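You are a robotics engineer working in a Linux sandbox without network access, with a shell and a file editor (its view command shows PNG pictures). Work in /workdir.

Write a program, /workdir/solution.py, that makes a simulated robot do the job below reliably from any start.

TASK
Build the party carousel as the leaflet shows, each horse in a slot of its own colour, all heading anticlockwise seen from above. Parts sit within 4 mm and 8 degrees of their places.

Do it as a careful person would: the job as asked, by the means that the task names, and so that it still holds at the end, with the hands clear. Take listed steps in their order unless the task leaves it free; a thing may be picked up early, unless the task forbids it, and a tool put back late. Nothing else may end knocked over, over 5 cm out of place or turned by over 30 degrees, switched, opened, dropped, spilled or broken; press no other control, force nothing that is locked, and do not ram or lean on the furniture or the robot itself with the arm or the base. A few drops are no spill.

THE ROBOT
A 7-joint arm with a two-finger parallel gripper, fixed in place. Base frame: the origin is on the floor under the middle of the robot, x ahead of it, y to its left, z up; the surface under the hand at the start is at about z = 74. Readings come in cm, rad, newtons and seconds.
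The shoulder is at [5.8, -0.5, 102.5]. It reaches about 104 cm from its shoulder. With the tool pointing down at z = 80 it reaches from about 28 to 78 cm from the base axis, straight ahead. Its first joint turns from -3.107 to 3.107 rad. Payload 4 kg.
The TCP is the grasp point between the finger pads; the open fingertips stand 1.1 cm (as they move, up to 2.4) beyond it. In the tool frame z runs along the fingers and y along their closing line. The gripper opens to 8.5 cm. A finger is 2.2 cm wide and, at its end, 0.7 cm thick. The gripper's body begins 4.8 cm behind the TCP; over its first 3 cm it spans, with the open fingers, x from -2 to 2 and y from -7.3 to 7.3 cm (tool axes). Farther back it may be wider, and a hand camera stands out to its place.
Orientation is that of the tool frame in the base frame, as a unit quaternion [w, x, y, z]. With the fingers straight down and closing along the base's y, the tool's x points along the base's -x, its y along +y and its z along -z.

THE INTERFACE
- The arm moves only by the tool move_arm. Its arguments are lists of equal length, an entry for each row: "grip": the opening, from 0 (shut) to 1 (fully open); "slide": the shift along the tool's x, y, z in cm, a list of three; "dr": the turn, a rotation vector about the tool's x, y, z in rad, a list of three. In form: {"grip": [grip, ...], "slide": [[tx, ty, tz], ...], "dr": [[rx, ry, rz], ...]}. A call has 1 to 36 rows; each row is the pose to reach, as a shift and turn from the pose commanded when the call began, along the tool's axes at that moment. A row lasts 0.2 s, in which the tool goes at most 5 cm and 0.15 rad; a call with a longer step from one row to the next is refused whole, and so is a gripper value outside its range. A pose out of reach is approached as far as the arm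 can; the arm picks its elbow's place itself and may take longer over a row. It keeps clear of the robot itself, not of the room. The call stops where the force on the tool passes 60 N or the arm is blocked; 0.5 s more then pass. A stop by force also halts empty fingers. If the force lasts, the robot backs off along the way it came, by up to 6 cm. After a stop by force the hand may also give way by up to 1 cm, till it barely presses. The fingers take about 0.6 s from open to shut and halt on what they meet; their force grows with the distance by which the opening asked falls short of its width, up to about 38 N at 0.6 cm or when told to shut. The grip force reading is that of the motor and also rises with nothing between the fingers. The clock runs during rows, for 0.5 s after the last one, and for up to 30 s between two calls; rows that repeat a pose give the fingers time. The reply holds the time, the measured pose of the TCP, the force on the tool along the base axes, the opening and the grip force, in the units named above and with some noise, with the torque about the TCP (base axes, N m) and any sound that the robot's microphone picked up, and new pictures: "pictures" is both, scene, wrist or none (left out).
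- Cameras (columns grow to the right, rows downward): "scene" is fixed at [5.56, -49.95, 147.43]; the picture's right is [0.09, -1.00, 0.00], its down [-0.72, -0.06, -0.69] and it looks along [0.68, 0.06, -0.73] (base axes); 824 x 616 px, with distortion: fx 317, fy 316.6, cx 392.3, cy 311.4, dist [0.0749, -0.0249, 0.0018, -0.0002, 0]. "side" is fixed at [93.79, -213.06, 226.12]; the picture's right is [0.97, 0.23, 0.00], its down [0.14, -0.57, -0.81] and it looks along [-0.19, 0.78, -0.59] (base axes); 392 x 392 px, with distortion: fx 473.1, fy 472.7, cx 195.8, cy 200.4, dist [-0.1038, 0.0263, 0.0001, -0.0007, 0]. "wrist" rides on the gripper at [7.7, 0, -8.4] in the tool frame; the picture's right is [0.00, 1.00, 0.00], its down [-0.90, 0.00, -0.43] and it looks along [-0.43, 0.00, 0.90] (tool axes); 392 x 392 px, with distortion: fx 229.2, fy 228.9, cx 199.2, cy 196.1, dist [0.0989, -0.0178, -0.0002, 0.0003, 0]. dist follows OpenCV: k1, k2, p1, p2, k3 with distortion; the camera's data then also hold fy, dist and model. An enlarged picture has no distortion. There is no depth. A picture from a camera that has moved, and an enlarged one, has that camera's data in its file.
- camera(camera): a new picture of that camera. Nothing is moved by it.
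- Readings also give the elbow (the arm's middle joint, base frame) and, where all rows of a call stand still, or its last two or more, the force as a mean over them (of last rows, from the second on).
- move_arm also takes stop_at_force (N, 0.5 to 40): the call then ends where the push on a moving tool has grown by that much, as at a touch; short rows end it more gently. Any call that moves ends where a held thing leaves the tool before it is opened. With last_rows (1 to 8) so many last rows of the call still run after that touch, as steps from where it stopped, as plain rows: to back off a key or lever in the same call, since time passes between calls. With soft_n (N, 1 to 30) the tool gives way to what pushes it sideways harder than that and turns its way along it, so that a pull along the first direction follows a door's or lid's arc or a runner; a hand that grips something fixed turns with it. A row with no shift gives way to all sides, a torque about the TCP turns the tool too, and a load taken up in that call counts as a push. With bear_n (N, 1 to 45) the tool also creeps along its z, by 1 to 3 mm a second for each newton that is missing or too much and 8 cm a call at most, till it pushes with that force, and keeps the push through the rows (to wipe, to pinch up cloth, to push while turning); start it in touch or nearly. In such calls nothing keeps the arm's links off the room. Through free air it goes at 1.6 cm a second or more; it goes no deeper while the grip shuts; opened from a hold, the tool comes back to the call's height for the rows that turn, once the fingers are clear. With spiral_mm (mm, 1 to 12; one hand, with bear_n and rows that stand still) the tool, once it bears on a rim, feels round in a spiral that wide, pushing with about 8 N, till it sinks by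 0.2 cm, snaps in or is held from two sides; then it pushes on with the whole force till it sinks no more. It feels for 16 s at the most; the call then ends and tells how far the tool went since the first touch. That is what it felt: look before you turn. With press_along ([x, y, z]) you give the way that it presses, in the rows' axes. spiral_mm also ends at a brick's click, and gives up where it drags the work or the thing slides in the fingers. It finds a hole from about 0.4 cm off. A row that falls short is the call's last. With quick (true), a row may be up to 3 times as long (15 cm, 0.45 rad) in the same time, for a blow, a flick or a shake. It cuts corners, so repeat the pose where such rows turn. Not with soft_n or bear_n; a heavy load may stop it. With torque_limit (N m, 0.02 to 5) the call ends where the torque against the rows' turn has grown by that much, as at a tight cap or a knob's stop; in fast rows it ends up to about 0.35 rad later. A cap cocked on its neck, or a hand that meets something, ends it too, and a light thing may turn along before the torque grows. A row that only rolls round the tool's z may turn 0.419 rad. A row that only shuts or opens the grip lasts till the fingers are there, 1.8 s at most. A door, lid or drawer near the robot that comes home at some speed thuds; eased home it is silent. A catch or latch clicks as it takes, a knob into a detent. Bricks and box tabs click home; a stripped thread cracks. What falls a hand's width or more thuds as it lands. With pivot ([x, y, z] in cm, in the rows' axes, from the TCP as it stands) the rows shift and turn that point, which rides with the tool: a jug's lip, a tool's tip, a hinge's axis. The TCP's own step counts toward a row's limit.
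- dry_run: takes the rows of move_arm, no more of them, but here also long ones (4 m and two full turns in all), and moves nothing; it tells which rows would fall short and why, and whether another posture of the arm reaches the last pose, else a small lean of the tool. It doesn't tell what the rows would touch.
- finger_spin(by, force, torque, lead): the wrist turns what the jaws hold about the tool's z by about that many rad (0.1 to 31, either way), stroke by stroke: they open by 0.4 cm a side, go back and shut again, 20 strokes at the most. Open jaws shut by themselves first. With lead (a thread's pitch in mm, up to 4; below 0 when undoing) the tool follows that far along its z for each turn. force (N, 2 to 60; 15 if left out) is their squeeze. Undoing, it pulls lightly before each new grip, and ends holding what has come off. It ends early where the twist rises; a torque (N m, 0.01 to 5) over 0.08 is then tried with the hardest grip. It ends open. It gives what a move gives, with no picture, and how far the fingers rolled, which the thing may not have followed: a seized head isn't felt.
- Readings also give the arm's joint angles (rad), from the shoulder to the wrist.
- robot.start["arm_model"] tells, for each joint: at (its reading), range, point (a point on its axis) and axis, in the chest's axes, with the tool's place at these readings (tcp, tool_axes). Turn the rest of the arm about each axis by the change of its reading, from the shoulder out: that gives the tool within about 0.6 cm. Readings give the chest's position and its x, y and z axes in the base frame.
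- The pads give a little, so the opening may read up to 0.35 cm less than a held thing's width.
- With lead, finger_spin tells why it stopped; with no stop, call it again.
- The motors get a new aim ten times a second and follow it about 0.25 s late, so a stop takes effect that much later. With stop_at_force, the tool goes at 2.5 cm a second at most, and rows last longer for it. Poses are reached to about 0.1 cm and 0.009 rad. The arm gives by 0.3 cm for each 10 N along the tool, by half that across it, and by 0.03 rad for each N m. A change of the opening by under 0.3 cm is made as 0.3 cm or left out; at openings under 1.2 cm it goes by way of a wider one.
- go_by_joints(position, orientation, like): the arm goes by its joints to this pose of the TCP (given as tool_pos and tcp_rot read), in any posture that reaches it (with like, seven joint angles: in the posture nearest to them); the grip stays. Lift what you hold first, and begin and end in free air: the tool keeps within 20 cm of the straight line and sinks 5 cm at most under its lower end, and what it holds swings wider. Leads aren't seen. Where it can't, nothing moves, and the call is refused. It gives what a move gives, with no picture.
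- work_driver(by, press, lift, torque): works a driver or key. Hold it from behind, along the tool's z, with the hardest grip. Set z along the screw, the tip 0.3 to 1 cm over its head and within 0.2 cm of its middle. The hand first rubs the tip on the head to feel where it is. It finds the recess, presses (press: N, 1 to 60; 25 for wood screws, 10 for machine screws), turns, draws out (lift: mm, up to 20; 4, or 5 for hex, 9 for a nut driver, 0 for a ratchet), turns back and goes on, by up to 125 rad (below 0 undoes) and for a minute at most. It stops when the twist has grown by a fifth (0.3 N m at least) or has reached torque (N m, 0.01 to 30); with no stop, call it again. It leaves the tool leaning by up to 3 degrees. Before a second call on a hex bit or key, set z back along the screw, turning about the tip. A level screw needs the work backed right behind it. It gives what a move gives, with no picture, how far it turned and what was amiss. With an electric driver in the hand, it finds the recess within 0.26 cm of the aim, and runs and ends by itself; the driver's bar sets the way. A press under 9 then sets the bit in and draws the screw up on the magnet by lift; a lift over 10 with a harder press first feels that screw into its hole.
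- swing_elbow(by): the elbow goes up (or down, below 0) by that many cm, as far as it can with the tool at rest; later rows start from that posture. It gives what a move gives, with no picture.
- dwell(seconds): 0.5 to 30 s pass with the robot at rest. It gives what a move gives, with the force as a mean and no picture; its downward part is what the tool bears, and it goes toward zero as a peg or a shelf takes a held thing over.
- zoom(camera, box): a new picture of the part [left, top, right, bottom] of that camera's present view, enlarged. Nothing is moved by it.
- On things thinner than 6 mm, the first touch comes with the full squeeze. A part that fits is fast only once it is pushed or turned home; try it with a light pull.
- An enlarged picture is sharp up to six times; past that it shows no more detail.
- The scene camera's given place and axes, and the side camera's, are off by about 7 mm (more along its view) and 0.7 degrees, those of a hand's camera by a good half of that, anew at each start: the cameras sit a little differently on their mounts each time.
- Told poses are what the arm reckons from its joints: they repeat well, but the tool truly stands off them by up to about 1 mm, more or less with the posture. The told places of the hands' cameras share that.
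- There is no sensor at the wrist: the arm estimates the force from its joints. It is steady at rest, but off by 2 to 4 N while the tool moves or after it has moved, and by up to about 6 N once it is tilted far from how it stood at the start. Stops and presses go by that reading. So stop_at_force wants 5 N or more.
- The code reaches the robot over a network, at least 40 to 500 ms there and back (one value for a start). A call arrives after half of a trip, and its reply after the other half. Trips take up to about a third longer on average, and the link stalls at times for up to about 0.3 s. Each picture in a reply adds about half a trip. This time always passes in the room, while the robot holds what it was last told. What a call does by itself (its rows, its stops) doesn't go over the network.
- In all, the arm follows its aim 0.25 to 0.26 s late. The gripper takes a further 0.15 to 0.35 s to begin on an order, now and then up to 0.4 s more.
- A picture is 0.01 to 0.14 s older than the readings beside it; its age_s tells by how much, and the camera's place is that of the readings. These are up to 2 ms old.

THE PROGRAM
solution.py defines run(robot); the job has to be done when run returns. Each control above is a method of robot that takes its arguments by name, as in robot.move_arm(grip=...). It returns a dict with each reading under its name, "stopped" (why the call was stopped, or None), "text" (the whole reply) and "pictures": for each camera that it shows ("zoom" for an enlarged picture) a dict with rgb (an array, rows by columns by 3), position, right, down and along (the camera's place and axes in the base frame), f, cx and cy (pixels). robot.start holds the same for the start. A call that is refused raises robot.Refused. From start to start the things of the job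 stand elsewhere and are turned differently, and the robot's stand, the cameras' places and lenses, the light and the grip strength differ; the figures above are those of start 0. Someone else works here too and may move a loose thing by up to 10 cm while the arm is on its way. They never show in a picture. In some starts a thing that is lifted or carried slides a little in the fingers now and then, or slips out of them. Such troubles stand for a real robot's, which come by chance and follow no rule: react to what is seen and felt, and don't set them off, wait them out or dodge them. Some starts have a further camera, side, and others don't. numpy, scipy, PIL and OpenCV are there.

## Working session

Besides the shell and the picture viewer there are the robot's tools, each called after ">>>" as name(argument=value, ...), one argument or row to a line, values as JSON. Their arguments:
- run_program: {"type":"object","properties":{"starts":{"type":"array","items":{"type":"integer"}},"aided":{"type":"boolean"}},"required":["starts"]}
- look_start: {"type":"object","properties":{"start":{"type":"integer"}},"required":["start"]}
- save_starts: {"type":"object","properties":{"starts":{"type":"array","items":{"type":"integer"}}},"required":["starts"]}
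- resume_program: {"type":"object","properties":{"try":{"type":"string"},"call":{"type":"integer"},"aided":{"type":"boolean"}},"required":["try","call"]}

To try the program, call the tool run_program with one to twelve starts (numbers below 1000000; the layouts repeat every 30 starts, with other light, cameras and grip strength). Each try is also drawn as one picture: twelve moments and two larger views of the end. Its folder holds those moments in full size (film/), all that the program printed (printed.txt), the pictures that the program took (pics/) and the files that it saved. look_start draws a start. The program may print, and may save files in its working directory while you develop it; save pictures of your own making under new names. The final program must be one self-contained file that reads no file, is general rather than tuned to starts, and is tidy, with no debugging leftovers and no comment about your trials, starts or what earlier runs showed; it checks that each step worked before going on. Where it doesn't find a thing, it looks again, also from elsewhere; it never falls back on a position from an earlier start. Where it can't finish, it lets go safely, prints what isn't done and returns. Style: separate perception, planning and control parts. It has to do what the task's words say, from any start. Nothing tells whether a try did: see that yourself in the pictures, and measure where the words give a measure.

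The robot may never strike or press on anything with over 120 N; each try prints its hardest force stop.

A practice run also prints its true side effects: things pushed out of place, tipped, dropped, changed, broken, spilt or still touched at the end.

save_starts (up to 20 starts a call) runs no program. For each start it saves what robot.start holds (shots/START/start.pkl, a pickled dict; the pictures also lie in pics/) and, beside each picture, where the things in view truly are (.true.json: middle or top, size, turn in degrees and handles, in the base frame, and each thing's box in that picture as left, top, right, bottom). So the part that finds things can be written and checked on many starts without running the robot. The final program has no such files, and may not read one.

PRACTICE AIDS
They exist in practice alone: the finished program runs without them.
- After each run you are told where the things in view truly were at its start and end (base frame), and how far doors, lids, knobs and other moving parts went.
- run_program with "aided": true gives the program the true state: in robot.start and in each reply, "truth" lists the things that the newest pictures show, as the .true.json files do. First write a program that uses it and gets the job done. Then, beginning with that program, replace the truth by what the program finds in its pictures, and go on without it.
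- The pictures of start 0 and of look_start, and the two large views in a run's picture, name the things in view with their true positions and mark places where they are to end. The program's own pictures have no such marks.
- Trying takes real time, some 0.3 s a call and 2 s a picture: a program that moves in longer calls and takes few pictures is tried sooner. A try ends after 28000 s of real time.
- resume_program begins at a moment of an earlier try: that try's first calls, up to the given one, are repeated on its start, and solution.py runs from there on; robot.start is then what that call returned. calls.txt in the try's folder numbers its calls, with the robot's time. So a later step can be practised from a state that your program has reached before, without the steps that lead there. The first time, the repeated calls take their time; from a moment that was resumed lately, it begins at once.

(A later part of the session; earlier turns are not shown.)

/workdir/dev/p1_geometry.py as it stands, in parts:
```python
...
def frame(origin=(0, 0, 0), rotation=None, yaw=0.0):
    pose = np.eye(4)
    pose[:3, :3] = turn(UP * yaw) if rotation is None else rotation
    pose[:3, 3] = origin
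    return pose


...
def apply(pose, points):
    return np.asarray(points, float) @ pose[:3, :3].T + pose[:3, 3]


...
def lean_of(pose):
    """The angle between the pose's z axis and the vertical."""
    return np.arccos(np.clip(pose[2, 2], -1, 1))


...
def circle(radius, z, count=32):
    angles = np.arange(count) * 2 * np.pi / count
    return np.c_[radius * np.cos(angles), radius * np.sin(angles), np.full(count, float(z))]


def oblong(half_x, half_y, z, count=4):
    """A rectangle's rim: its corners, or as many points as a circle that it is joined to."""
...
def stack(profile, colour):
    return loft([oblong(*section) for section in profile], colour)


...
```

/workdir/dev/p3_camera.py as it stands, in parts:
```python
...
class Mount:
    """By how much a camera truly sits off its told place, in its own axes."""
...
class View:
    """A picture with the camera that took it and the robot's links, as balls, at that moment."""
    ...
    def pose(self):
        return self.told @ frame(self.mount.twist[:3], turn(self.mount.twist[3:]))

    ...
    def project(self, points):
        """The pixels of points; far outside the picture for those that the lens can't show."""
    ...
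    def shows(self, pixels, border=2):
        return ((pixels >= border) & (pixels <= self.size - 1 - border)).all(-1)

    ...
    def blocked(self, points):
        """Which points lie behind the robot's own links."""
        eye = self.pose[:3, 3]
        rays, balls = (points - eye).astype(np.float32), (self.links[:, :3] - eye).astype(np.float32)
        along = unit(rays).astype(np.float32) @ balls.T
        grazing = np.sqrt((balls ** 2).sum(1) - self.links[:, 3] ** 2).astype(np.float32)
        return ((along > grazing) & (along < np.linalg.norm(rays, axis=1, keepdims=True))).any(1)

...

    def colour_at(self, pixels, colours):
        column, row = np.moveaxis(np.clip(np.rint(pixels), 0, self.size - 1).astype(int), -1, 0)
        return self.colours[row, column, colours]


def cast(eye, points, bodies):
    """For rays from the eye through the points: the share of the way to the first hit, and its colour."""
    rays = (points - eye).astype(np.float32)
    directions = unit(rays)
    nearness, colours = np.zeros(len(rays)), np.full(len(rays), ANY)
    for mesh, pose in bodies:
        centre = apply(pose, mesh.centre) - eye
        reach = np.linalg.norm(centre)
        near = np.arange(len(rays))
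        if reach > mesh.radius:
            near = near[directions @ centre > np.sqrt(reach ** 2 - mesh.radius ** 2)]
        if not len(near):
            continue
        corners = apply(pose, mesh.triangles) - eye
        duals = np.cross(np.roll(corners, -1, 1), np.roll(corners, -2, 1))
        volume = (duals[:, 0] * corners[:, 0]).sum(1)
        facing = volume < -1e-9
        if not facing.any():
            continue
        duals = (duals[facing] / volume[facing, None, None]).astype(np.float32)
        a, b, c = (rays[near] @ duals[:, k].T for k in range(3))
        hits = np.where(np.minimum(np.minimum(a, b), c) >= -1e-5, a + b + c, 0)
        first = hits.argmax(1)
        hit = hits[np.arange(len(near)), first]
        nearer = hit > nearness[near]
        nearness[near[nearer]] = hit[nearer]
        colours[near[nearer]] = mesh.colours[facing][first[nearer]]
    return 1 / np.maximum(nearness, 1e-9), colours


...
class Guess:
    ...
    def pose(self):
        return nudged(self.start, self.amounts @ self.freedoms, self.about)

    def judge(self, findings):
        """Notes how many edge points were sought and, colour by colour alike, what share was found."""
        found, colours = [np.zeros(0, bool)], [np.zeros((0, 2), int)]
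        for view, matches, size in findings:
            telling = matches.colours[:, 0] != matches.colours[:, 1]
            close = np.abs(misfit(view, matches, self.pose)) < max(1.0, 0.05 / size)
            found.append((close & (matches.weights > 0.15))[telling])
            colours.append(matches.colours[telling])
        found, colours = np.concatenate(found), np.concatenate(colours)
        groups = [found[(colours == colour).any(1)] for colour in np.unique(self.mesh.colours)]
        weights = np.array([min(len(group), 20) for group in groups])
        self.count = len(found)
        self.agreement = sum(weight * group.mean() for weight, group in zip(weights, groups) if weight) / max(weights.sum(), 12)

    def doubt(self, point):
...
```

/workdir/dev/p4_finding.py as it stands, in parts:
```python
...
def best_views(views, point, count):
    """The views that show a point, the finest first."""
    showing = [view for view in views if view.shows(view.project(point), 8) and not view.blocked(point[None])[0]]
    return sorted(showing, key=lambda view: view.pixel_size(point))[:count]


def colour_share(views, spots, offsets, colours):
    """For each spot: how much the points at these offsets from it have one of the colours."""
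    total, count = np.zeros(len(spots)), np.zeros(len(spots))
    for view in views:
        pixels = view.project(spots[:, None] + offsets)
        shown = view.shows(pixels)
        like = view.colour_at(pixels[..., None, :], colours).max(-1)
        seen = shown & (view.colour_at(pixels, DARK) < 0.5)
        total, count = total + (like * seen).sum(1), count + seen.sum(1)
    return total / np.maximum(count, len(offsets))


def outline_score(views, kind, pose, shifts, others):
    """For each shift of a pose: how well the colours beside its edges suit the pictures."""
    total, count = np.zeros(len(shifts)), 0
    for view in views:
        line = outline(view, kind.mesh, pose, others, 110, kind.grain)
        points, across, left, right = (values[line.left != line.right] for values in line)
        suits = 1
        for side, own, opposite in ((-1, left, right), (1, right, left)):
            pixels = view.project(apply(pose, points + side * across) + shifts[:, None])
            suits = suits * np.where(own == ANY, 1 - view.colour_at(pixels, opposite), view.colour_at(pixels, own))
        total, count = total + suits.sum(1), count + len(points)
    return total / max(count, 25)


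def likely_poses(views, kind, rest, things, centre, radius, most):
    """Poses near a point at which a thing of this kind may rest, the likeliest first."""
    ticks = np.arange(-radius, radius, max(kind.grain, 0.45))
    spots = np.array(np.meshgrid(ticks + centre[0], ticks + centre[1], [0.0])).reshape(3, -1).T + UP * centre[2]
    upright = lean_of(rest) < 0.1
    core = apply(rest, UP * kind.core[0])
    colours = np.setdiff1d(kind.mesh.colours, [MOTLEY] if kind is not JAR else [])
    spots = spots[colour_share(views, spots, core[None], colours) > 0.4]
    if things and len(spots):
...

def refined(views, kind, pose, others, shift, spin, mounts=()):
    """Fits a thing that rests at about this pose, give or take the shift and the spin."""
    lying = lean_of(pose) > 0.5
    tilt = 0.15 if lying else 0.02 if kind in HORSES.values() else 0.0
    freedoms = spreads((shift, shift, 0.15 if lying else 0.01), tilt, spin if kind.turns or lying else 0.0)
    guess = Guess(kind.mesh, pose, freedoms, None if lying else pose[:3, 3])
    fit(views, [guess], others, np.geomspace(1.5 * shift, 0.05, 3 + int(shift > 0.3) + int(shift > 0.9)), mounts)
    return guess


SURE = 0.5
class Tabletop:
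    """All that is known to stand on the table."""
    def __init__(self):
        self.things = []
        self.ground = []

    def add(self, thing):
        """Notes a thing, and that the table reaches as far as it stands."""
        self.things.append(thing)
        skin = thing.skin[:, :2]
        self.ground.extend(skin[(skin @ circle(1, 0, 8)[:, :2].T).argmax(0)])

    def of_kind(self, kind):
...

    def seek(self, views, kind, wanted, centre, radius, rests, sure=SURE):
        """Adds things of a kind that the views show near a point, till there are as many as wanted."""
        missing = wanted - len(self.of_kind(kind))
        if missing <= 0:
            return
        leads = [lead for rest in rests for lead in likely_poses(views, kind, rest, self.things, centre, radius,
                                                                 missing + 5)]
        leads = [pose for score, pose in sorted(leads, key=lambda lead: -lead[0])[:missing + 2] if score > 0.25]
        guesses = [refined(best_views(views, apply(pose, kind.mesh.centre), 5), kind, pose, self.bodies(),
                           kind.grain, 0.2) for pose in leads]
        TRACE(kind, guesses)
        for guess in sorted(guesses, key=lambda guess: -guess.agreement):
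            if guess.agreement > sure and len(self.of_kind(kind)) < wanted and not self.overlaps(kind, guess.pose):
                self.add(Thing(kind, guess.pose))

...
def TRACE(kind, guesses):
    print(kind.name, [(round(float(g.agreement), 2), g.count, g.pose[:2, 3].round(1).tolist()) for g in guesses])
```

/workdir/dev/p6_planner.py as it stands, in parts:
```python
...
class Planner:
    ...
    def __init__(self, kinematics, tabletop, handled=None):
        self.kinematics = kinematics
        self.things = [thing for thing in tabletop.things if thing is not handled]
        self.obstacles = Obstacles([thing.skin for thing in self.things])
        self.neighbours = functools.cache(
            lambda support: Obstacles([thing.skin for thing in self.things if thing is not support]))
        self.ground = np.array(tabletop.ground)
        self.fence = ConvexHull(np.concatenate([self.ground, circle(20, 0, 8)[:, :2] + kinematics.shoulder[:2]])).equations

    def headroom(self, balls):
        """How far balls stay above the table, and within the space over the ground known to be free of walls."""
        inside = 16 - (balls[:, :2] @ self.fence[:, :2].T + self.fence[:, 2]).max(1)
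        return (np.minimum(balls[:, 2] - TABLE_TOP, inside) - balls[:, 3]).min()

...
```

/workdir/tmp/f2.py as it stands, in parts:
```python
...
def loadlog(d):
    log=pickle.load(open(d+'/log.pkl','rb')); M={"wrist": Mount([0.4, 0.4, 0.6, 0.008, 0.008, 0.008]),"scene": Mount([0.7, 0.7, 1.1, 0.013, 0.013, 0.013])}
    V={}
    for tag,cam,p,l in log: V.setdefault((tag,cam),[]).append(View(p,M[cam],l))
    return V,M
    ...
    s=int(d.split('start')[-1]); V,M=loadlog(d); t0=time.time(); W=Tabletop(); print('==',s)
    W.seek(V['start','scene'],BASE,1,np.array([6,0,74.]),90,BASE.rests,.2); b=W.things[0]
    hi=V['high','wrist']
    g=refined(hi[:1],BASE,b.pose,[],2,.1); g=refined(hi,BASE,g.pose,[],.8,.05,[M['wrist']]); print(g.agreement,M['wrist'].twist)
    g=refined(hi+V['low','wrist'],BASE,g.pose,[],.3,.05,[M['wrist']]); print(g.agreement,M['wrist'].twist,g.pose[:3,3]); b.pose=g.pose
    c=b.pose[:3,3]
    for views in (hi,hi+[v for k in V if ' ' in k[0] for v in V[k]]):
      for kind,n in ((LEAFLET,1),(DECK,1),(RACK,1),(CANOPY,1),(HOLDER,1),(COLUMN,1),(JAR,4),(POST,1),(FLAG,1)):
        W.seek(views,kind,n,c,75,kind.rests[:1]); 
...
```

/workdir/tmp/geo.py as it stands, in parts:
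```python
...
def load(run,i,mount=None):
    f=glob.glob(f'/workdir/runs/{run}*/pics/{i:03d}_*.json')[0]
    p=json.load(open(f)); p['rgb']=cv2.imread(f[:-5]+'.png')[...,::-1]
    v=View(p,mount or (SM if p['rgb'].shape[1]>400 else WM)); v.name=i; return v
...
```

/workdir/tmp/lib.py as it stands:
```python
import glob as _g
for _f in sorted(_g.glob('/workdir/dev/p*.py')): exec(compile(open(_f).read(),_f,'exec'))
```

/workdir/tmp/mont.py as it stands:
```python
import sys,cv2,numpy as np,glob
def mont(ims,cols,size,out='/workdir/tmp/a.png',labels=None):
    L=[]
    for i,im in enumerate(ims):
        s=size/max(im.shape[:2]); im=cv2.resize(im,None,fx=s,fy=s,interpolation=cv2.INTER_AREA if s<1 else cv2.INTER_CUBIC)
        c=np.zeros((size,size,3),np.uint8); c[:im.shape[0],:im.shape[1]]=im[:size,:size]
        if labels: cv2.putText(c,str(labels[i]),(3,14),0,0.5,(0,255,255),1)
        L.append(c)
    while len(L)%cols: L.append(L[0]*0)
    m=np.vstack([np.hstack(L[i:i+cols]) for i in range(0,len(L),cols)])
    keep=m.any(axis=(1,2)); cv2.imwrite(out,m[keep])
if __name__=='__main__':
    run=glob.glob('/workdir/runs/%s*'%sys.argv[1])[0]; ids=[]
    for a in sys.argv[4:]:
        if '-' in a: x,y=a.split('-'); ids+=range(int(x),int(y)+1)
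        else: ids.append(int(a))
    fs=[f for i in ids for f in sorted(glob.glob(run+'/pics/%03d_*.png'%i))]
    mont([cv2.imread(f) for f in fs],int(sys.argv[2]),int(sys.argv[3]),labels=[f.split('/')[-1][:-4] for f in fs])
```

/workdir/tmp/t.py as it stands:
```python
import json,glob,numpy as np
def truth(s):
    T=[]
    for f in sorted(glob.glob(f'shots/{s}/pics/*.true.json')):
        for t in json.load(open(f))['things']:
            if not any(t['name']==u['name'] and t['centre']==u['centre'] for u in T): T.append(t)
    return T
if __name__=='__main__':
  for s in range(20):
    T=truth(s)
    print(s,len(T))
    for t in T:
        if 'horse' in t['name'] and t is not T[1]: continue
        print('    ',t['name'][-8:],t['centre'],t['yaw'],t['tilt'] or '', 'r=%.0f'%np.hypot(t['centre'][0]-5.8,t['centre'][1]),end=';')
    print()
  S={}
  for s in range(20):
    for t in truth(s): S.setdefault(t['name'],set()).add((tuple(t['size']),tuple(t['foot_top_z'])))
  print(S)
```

View /workdir/tmp/a.png

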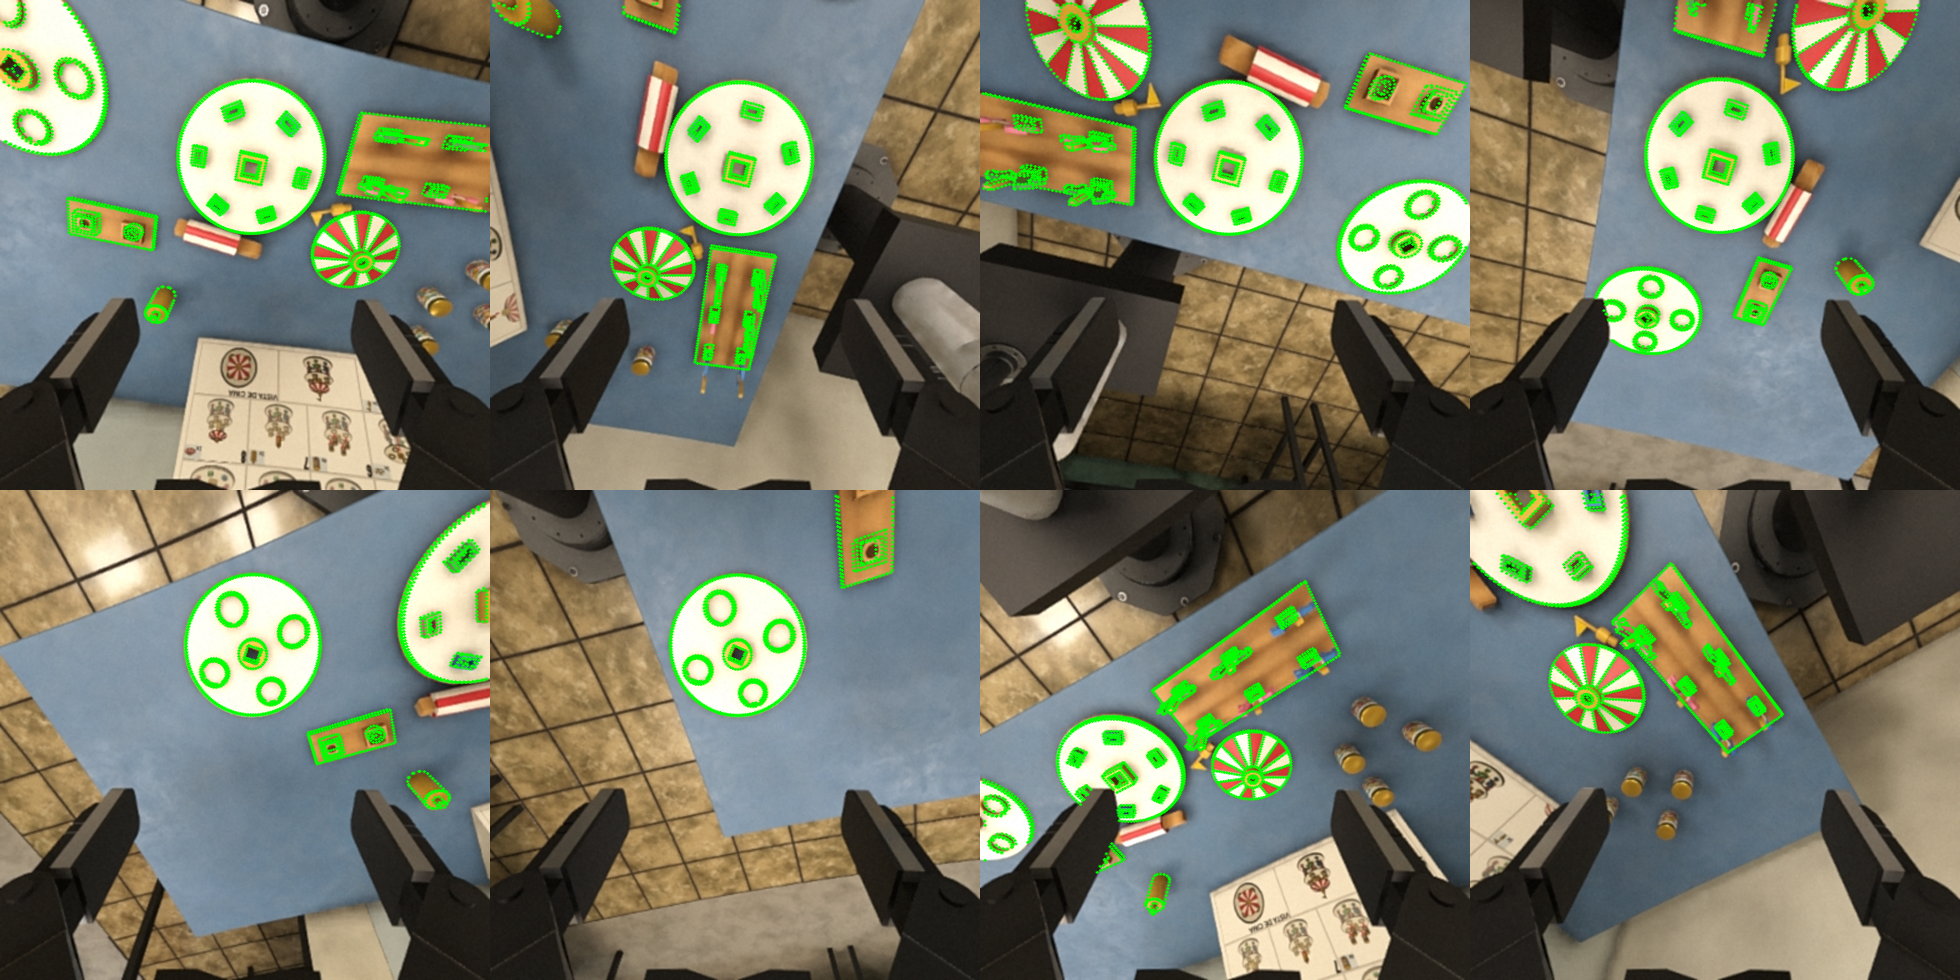

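```bash
cd /workdir; python3 - <<'E'
s=open('dev/p4_finding.py').read()
a=s.index('def likely_poses'); b=s.index('def refined')
s=s[:a]+'''def grid(low, high, step):
    """Spots on the table's level, in rows and columns."""
    x, y = np.meshgrid(np.arange(low[0], high[0], step), np.arange(low[1], high[1], step))
    return np.stack([x, y, np.full_like(x, TABLE_TOP)], -1)


def beyond(hull, points):
    """How far points lie outside a convex outline on the table; below zero inside."""
    return (points[:, :2] @ hull.equations[:, :2].T + hull.equations[:, 2]).max(1)


def likely_poses(views, kind, rest, spots, things, most):
    """Poses at some of the spots at which a thing of this kind may rest, each with its score."""
    upright = lean_of(rest) < 0.1
    core = apply(rest, UP * kind.core[0])
    colours = np.unique(kind.mesh.colours)
    spots = spots[colour_share(views, spots, core[None], colours) > 0.4]
    if things and len(spots):
        room = cKDTree(np.concatenate([thing.skin for thing in things])).query(spots + core, distance_upper_bound=9)[0]
        spots = spots[room > 0.7 * min(kind.core[1], core[2]) + 0.3]
    girth = circle(kind.core[1], 0, 8) * (1 if upright else 0.5)
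    promise = colour_share(views, spots, np.r_[core + girth, [0.5 * core, core]], colours)
    spots, promise = spots[promise > 0.55], promise[promise > 0.55]
    turns = kind.turns if upright else 1
    sweep = np.linalg.norm(apply(rest, kind.skin)[:, :2], axis=1).max()
    yaws = np.arange(0, 2 * np.pi / turns, 1.5 * kind.grain / sweep) if turns else [0.0]
    others, found = [thing.body for thing in things], []
    while len(spots) and len(found) < most:
        spot = spots[promise.argmax()]
        near = np.linalg.norm(spots - spot, axis=1) < 5 * kind.grain + 2
        chosen = best_views(views, spot + core, 3)
        scores = np.array([outline_score(chosen, kind, frame(spot, yaw=yaw) @ rest, spots[near] - spot, others)
                           for yaw in yaws])
        yaw, shift = np.unravel_index(scores.argmax(), scores.shape)
        found.append((scores.max(), frame(spots[near][shift], yaw=yaws[yaw]) @ rest))
        spots, promise = spots[~near], promise[~near]
    return found


'''+s[b:]
s=s.replace('''        self.ground = []

    def add(self, thing):
        """Notes a thing, and that the table reaches as far as it stands."""
        self.things.append(thing)
        skin = thing.skin[:, :2]
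        self.ground.extend(skin[(skin @ circle(1, 0, 8)[:, :2].T).argmax(0)])
''','''        self.edge = None

    def trace_edge(self, views):
        """Widens the table's known outline by the largest stretch of its colour in the views."""
        spots = grid((-40, -125), (130, 125), 1.0)
        share = colour_share(views, spots.reshape(-1, 3), np.zeros((1, 3)), [TABLE]).reshape(spots.shape[:2])
        bare = cv2.morphologyEx((share > 0.55).astype(np.uint8), cv2.MORPH_OPEN, np.ones((3, 3), np.uint8))
        count, labels = cv2.connectedComponents(cv2.dilate(bare, np.ones((9, 9), np.uint8)))
        if count > 1:
            points = spots[(labels == np.bincount(labels[bare > 0]).argmax()) & (bare > 0)][:, :2]
            known = [] if self.edge is None else [self.edge.points[self.edge.vertices]]
            self.edge = ConvexHull(np.concatenate([points, *known]))

    def spots(self, step, margin):
        if self.edge is None:
            return np.zeros((0, 3))
        spots = grid(self.edge.min_bound, self.edge.max_bound, step).reshape(-1, 3)
        return spots[beyond(self.edge, spots) < -margin]
''')
s=s.replace("self.add(","self.things.append(")
s=s.replace("def seek(self, views, kind, wanted, centre, radius, rests, sure=SURE):","def seek(self, views, kind, wanted, rests, sure=SURE):")
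s=s.replace('''        leads = [lead for rest in rests for lead in likely_poses(views, kind, rest, self.things, centre, radius,
                                                                 missing + 5)]
''','''        spots = self.spots(max(kind.grain, 0.45), 1.5)
        leads = [lead for rest in rests for lead in likely_poses(views, kind, rest, spots, self.things, missing + 6)]
''').replace("that the views show near a point, till","that the views show, till")
open('dev/p4_finding.py','w').write(s)
s=open('dev/p3_camera.py').read()
s=s.replace("        self.count = len(found)\n","        self.count = len(found)\n        self.detail = {int(c): (len(g), round(float(g.mean()), 2)) for c, g in zip(np.unique(self.mesh.colours), groups) if len(g)}\n")
open('dev/p3_camera.py','w').write(s)
s=open('dev/p6_planner.py').read()
s=s.replace('''        self.ground = np.array(tabletop.ground)
        self.fence = ConvexHull(np.concatenate([self.ground, circle(20, 0, 8)[:, :2] + kinematics.shoulder[:2]])).equations
''','''        corners = tabletop.edge.points[tabletop.edge.vertices]
        self.fence = ConvexHull(np.concatenate([corners, (circle(25, 0, 8) + kinematics.shoulder)[:, :2]]))
''').replace('''        inside = 16 - (balls[:, :2] @ self.fence[:, :2].T + self.fence[:, 2]).max(1)
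        return (np.minimum(balls[:, 2] - TABLE_TOP, inside) - balls[:, 3]).min()''','''        return (np.minimum(balls[:, 2] - TABLE_TOP, 6 - beyond(self.fence, balls)) - balls[:, 3]).min()''').replace("and within the space over the ground known to be free of walls","and off the walls that may stand round it")
open('dev/p6_planner.py','w').write(s)
E
sed -i 's/g.count, g.pose\[:2, 3\].round(1).tolist()) for g in guesses\])/g.pose[:2, 3].round(1).tolist(), g.detail if g.agreement>.2 else g.count) for g in guesses])/' dev/p4_finding.py
cd tmp; sed -i "s/W.seek(V\['start','scene'\],BASE,1,np.array(\[6,0,74.\]),90,/W.trace_edge(V['start','scene']); W.seek(V['start','scene'],BASE,1,/; s/,c,75,/,/g; s/      for kind,n in ((LEAFLET/      W.trace_edge(views)\n&/; s/print(g.agreement,M\['wrist'\].twist,g/print(g.detail,M['wrist'].twist,g/" f2.py;  python3 f2.py runs/010_start17
```

```text
== 17
base [(0.7, [42.6, -14.7], {1: (214, 0.78), 2: (20, 0.6), 5: (22, 0.73), 6: (26, 0.92), 7: (27, 0.48)}), (0.03, [81.8, 19.0], 216)]
0.4841864351860056 [ 0.051 -0.118  0.628  0.004 -0.004 -0.002]
{1: (1699, 0.66), 2: (216, 0.73), 5: (206, 0.58), 6: (217, 0.6), 7: (234, 0.25)} [ 0.247  0.032  0.466  0.007 -0.008 -0.004] [ 43.095 -14.517  74.002]
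leaflet [(0.52, [89.4, -10.2], {1: (189, 0.52)}), (0.45, [90.4, -19.9], {1: (143, 0.45)}), (0.05, [44.1, -40.2], 112)]
deck [(0.76, [39.0, -44.9], {1: (616, 0.8), 2: (303, 0.72)})]
rack [(0.69, [37.6, 11.8], {3: (305, 0.69)}), (0.45, [38.4, 2.9], {3: (258, 0.45)}), (0.48, [37.4, 13.6], {3: (293, 0.48)})]
pink horse [(0.32, [41.6, 3.2], {1: (30, 0.0), 2: (143, 0.48), 5: (196, 0.47)})]
green horse [(0.41, [35.3, 2.6], {1: (26, 0.12), 2: (146, 0.54), 6: (193, 0.56)})]
pink horse [(0.33, [40.7, 12.1], {1: (11, 0.0), 2: (120, 0.41), 5: (184, 0.44)})]
green horse [(0.39, [34.5, 11.5], {1: (11, 0.0), 2: (98, 0.46), 6: (187, 0.54)})]
green horse [(0.21, [39.9, 21.1], {1: (4, 0.0), 2: (44, 0.45), 6: (39, 0.0)})]
green horse [(0.16, [33.5, 20.5], 91)]
canopy []
holder [(0.79, [57.4, -34.0], {3: (368, 0.79)}), (0.49, [57.4, -35.3], {3: (341, 0.49)}), (0.32, [57.4, -40.0], {3: (295, 0.32)})]
column []
jar []
post [(0.16, [36.9, 18.2], 44)]
flag [(0.36, [48.2, -2.8], {2: (122, 0.36)}), (0.45, [46.4, 0.2], {2: (122, 0.45)}), (0.32, [70.1, -26.0], {2: (75, 0.32)})]
column [(0.08, [45.6, -51.6], 177)]
jar [(0.38, [38.4, -39.5], {2: (32, 0.38), 9: (94, 0.38)}), (0.29, [44.3, -44.5], {2: (39, 0.31), 9: (91, 0.26)}), (0.24, [34.0, -44.7], {2: (44, 0.27), 9: (90, 0.21)}), (0.09, [32.2, -40.0], 77), (0.13, [42.9, -46.9], 78), (0.14, [36.9, -46.3], 66)]
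post [(0.63, [67.9, -23.8], {2: (84, 0.63)}), (0.0, [66.7, 25.8], 31), (0.21, [52.4, 33.1], {2: (47, 0.4), 3: (19, 0.0)})]
flag [(0.91, [45.8, 1.9], {2: (187, 0.91)}), (0.57, [45.8, 1.9], {2: (203, 0.57)}), (0.32, [52.3, 30.8], {2: (31, 0.32)})]
bas:0.45 hor:MISSING hor:MISSING hor:0.17 hor:MISSING hor:MISSING hor:0.14 col:MISSING dec:0.23 jar:MISSING jar:MISSING jar:MISSING jar:MISSING pos:2.27 can:MISSING fla:0.14
[] time 28.173494815826416
pink horse [(0.39, [41.6, 3.2], {1: (62, 0.31), 2: (240, 0.42), 5: (331, 0.44)})]
pink horse [(0.32, [40.7, 12.1], {1: (47, 0.26), 2: (203, 0.35), 5: (280, 0.34)})]
blue horse [(0.24, [39.9, 21.1], {1: (43, 0.3), 2: (150, 0.35), 7: (175, 0.05)})]
blue horse [(0.26, [33.5, 20.5], {1: (41, 0.34), 2: (125, 0.34), 7: (172, 0.09)})]
canopy []
column []
jar [(0.08, [55.9, -33.7], 298)]
column []
jar [(0.27, [34.0, -45.1], {2: (99, 0.3), 9: (171, 0.24)}), (0.22, [42.8, -41.1], {2: (86, 0.3), 9: (185, 0.15)}), (0.4, [69.0, -25.1], {2: (78, 0.42), 9: (42, 0.38)}), (0.29, [39.2, -41.2], {2: (126, 0.33), 9: (184, 0.24)}), (0.3, [44.1, -45.4], {2: (85, 0.38), 9: (174, 0.22)}), (0.21, [37.1, -49.8], {2: (88, 0.26), 9: (135, 0.16)})]
bas:0.45 hor:8.98 hor:MISSING hor:0.17 hor:0.08 hor:MISSING hor:0.14 col:MISSING dec:0.23 jar:MISSING jar:MISSING jar:MISSING jar:MISSING pos:2.27 can:MISSING fla:0.14
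[] time 56.32689881324768
```

```bash
cd /workdir/tmp; cat > f3.py <<'E'
from f2 import *
def hsv(v,P):
    u=v.project(P); u=u[v.shows(u)&~v.blocked(P)]
    if not len(u): return np.zeros((0,3))
    c=v.rgb[np.rint(u[:,1]).astype(int),np.rint(u[:,0]).astype(int)]/WHITE
    return cv2.cvtColor(c.astype(np.float32)[:,None],cv2.COLOR_RGB2HSV)[:,0]
lib.TRACE=lambda *a:0
for s in (8,14,16,17,27):
    V,M=loadlog(f'runs/010_start{s}'); W=Tabletop(); W.trace_edge(V['start','scene']); W.seek(V['start','scene'],BASE,1,BASE.rests,.2); b=W.things[0]; hi=V['high','wrist']
    g=refined(hi[:1],BASE,b.pose,[],2,.1); g=refined(hi,BASE,g.pose,[],.8,.05,[M['wrist']]); g=refined(hi+V['low','wrist'],BASE,g.pose,[],.3,.05,[M['wrist']])
    def q(P,views): return np.percentile(np.concatenate([hsv(v,P) for v in views]),[10,50,90],axis=0).T.round(2).tolist()
    top=lambda k: np.concatenate([apply(g.pose@SLOTS[i].pose,oblong(1.05,.64,1.19,16)) for i in (k,k+3)])
    print(s,g.detail)
    for n,P in (('blue',top(1)),('pink',top(0)),('green',top(2)),('table',apply(g.pose,circle(13,0,60))),('cream',apply(g.pose,circle(4.5,1.8,20))),('gold',apply(g.pose,oblong(1.5,1.5,3.5,16)))):
        r=q(P,V['low','wrist']+hi); print('   ',n,[[round(x,2) for x in y] for y in r])
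E
python3 f3.py
```

```text
Traceback (most recent call last):
  File "/workdir/tmp/f3.py", line 9, in <module>
    V,M=loadlog(f'runs/010_start{s}'); W=Tabletop(); W.trace_edge(V['start','scene']); W.seek(V['start','scene'],BASE,1,BASE.rests,.2); b=W.things[0]; hi=V['high','wrist']
                                                                                                                                          ~~~~~~~~^^^
IndexError: list index out of range
```

```bash
cd /workdir; python3 - <<'E'
s=open('dev/p4_finding.py').read()
a=s.index('def colour_share'); b=s.index('def outline_score')
s=s[:a]+'''def unexplained(view, things):
    """Which pixels show neither a known thing nor the dark of the robot."""
    mask = (view.colours[..., DARK] < 0.5).astype(np.uint8)
    for thing in things:
        pixels = view.project(apply(thing.pose, thing.kind.skin[::3]))
        pixels = pixels[view.shows(pixels, -60)]
        if len(pixels):
            cv2.fillConvexPoly(mask, cv2.convexHull(np.rint(pixels).astype(np.int32)), 0)
    return mask


def colour_share(views, masks, spots, offsets, colours):
    """For each spot: how much the points at these offsets from it have one of the colours, within the masks."""
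    total, count = np.zeros(len(spots)), np.zeros(len(spots))
    for view, mask in zip(views, masks):
        pixels = view.project(spots[:, None] + offsets)
        seen = view.shows(pixels) * mask[view.index(pixels)]
        total = total + (view.colours[view.index(pixels)][..., colours].max(-1) * seen).sum(1)
        count = count + seen.sum(1)
    return total / np.maximum(count + 0.1 * len(offsets), len(offsets))


'''+s[b:]
a=s.index('    spots = spots[colour_share(views, spots, core[None]'); b=s.index('    spots, promise = spots[promise > 0.55]')
s=s[:a]+'''    masks = [unexplained(view, things) for view in views]
    spots = spots[colour_share(views, masks, spots, core[None], colours) > 0.4]
    girth = circle(kind.core[1], 0, 8) * (1 if upright else 0.5)
    promise = colour_share(views, masks, spots, np.r_[core + girth, [0.5 * core, core]], colours)
'''+s[b:]
s=s.replace("        share = colour_share(views, spots.reshape(-1, 3), np.zeros((1, 3)), [TABLE]).reshape(spots.shape[:2])","        masks = [unexplained(view, []) for view in views]\n        share = colour_share(views, masks, spots.reshape(-1, 3), np.zeros((1, 3)), [TABLE]).reshape(spots.shape[:2])")
s=s.replace('''            pixels = view.project(apply(pose, points + side * across) + shifts[:, None])
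            suits = suits * np.where(own == ANY, 1 - view.colour_at(pixels, opposite), view.colour_at(pixels, own))
''','''            index = view.index(view.project(apply(pose, points + side * across) + shifts[:, None]))
            suits = suits * np.where(own == ANY, 1 - view.colours[(*index, opposite)], view.colours[(*index, own)])
''')
open('dev/p4_finding.py','w').write(s)
s=open('dev/p3_camera.py').read()
a=s.index('    def colour_at'); b=s.index('def cast(')
s=s[:a]+'''    def index(self, pixels):
        """The rows and columns nearest to pixels."""
        return tuple(np.clip(np.rint(pixels[..., k]), 0, self.size[k] - 1).astype(int) for k in (1, 0))


'''+s[b:]
open('dev/p3_camera.py','w').write(s)
E
cd tmp; cat > f1.py <<'E'
from geo import *
from t import truth
import time,os
os.chdir('/workdir'); ims=[]
for s in range(30):
    st=pickle.load(open(f'shots/{s}/start.pkl','rb')); T={t['name']:t for t in truth(s)}
    v=View(st['pictures']['scene'],Mount([.7]*6)); t0=time.time(); W=Tabletop()
    W.trace_edge([v]); 
    im=v.rgb[...,::-1].astype(np.uint8).copy(); P=W.edge.points[W.edge.vertices]; P=np.concatenate([np.linspace(a,b,20) for a,b in zip(P,np.roll(P,-1,0))])
    cv2.polylines(im,[v.project(np.c_[P,np.full(len(P),74)]).astype(np.int32)],True,(0,255,0),3); ims.append(im)
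mont(ims,6,330,labels=list(range(30)))
E
python3 f1.py
```

```text
(no output)
```

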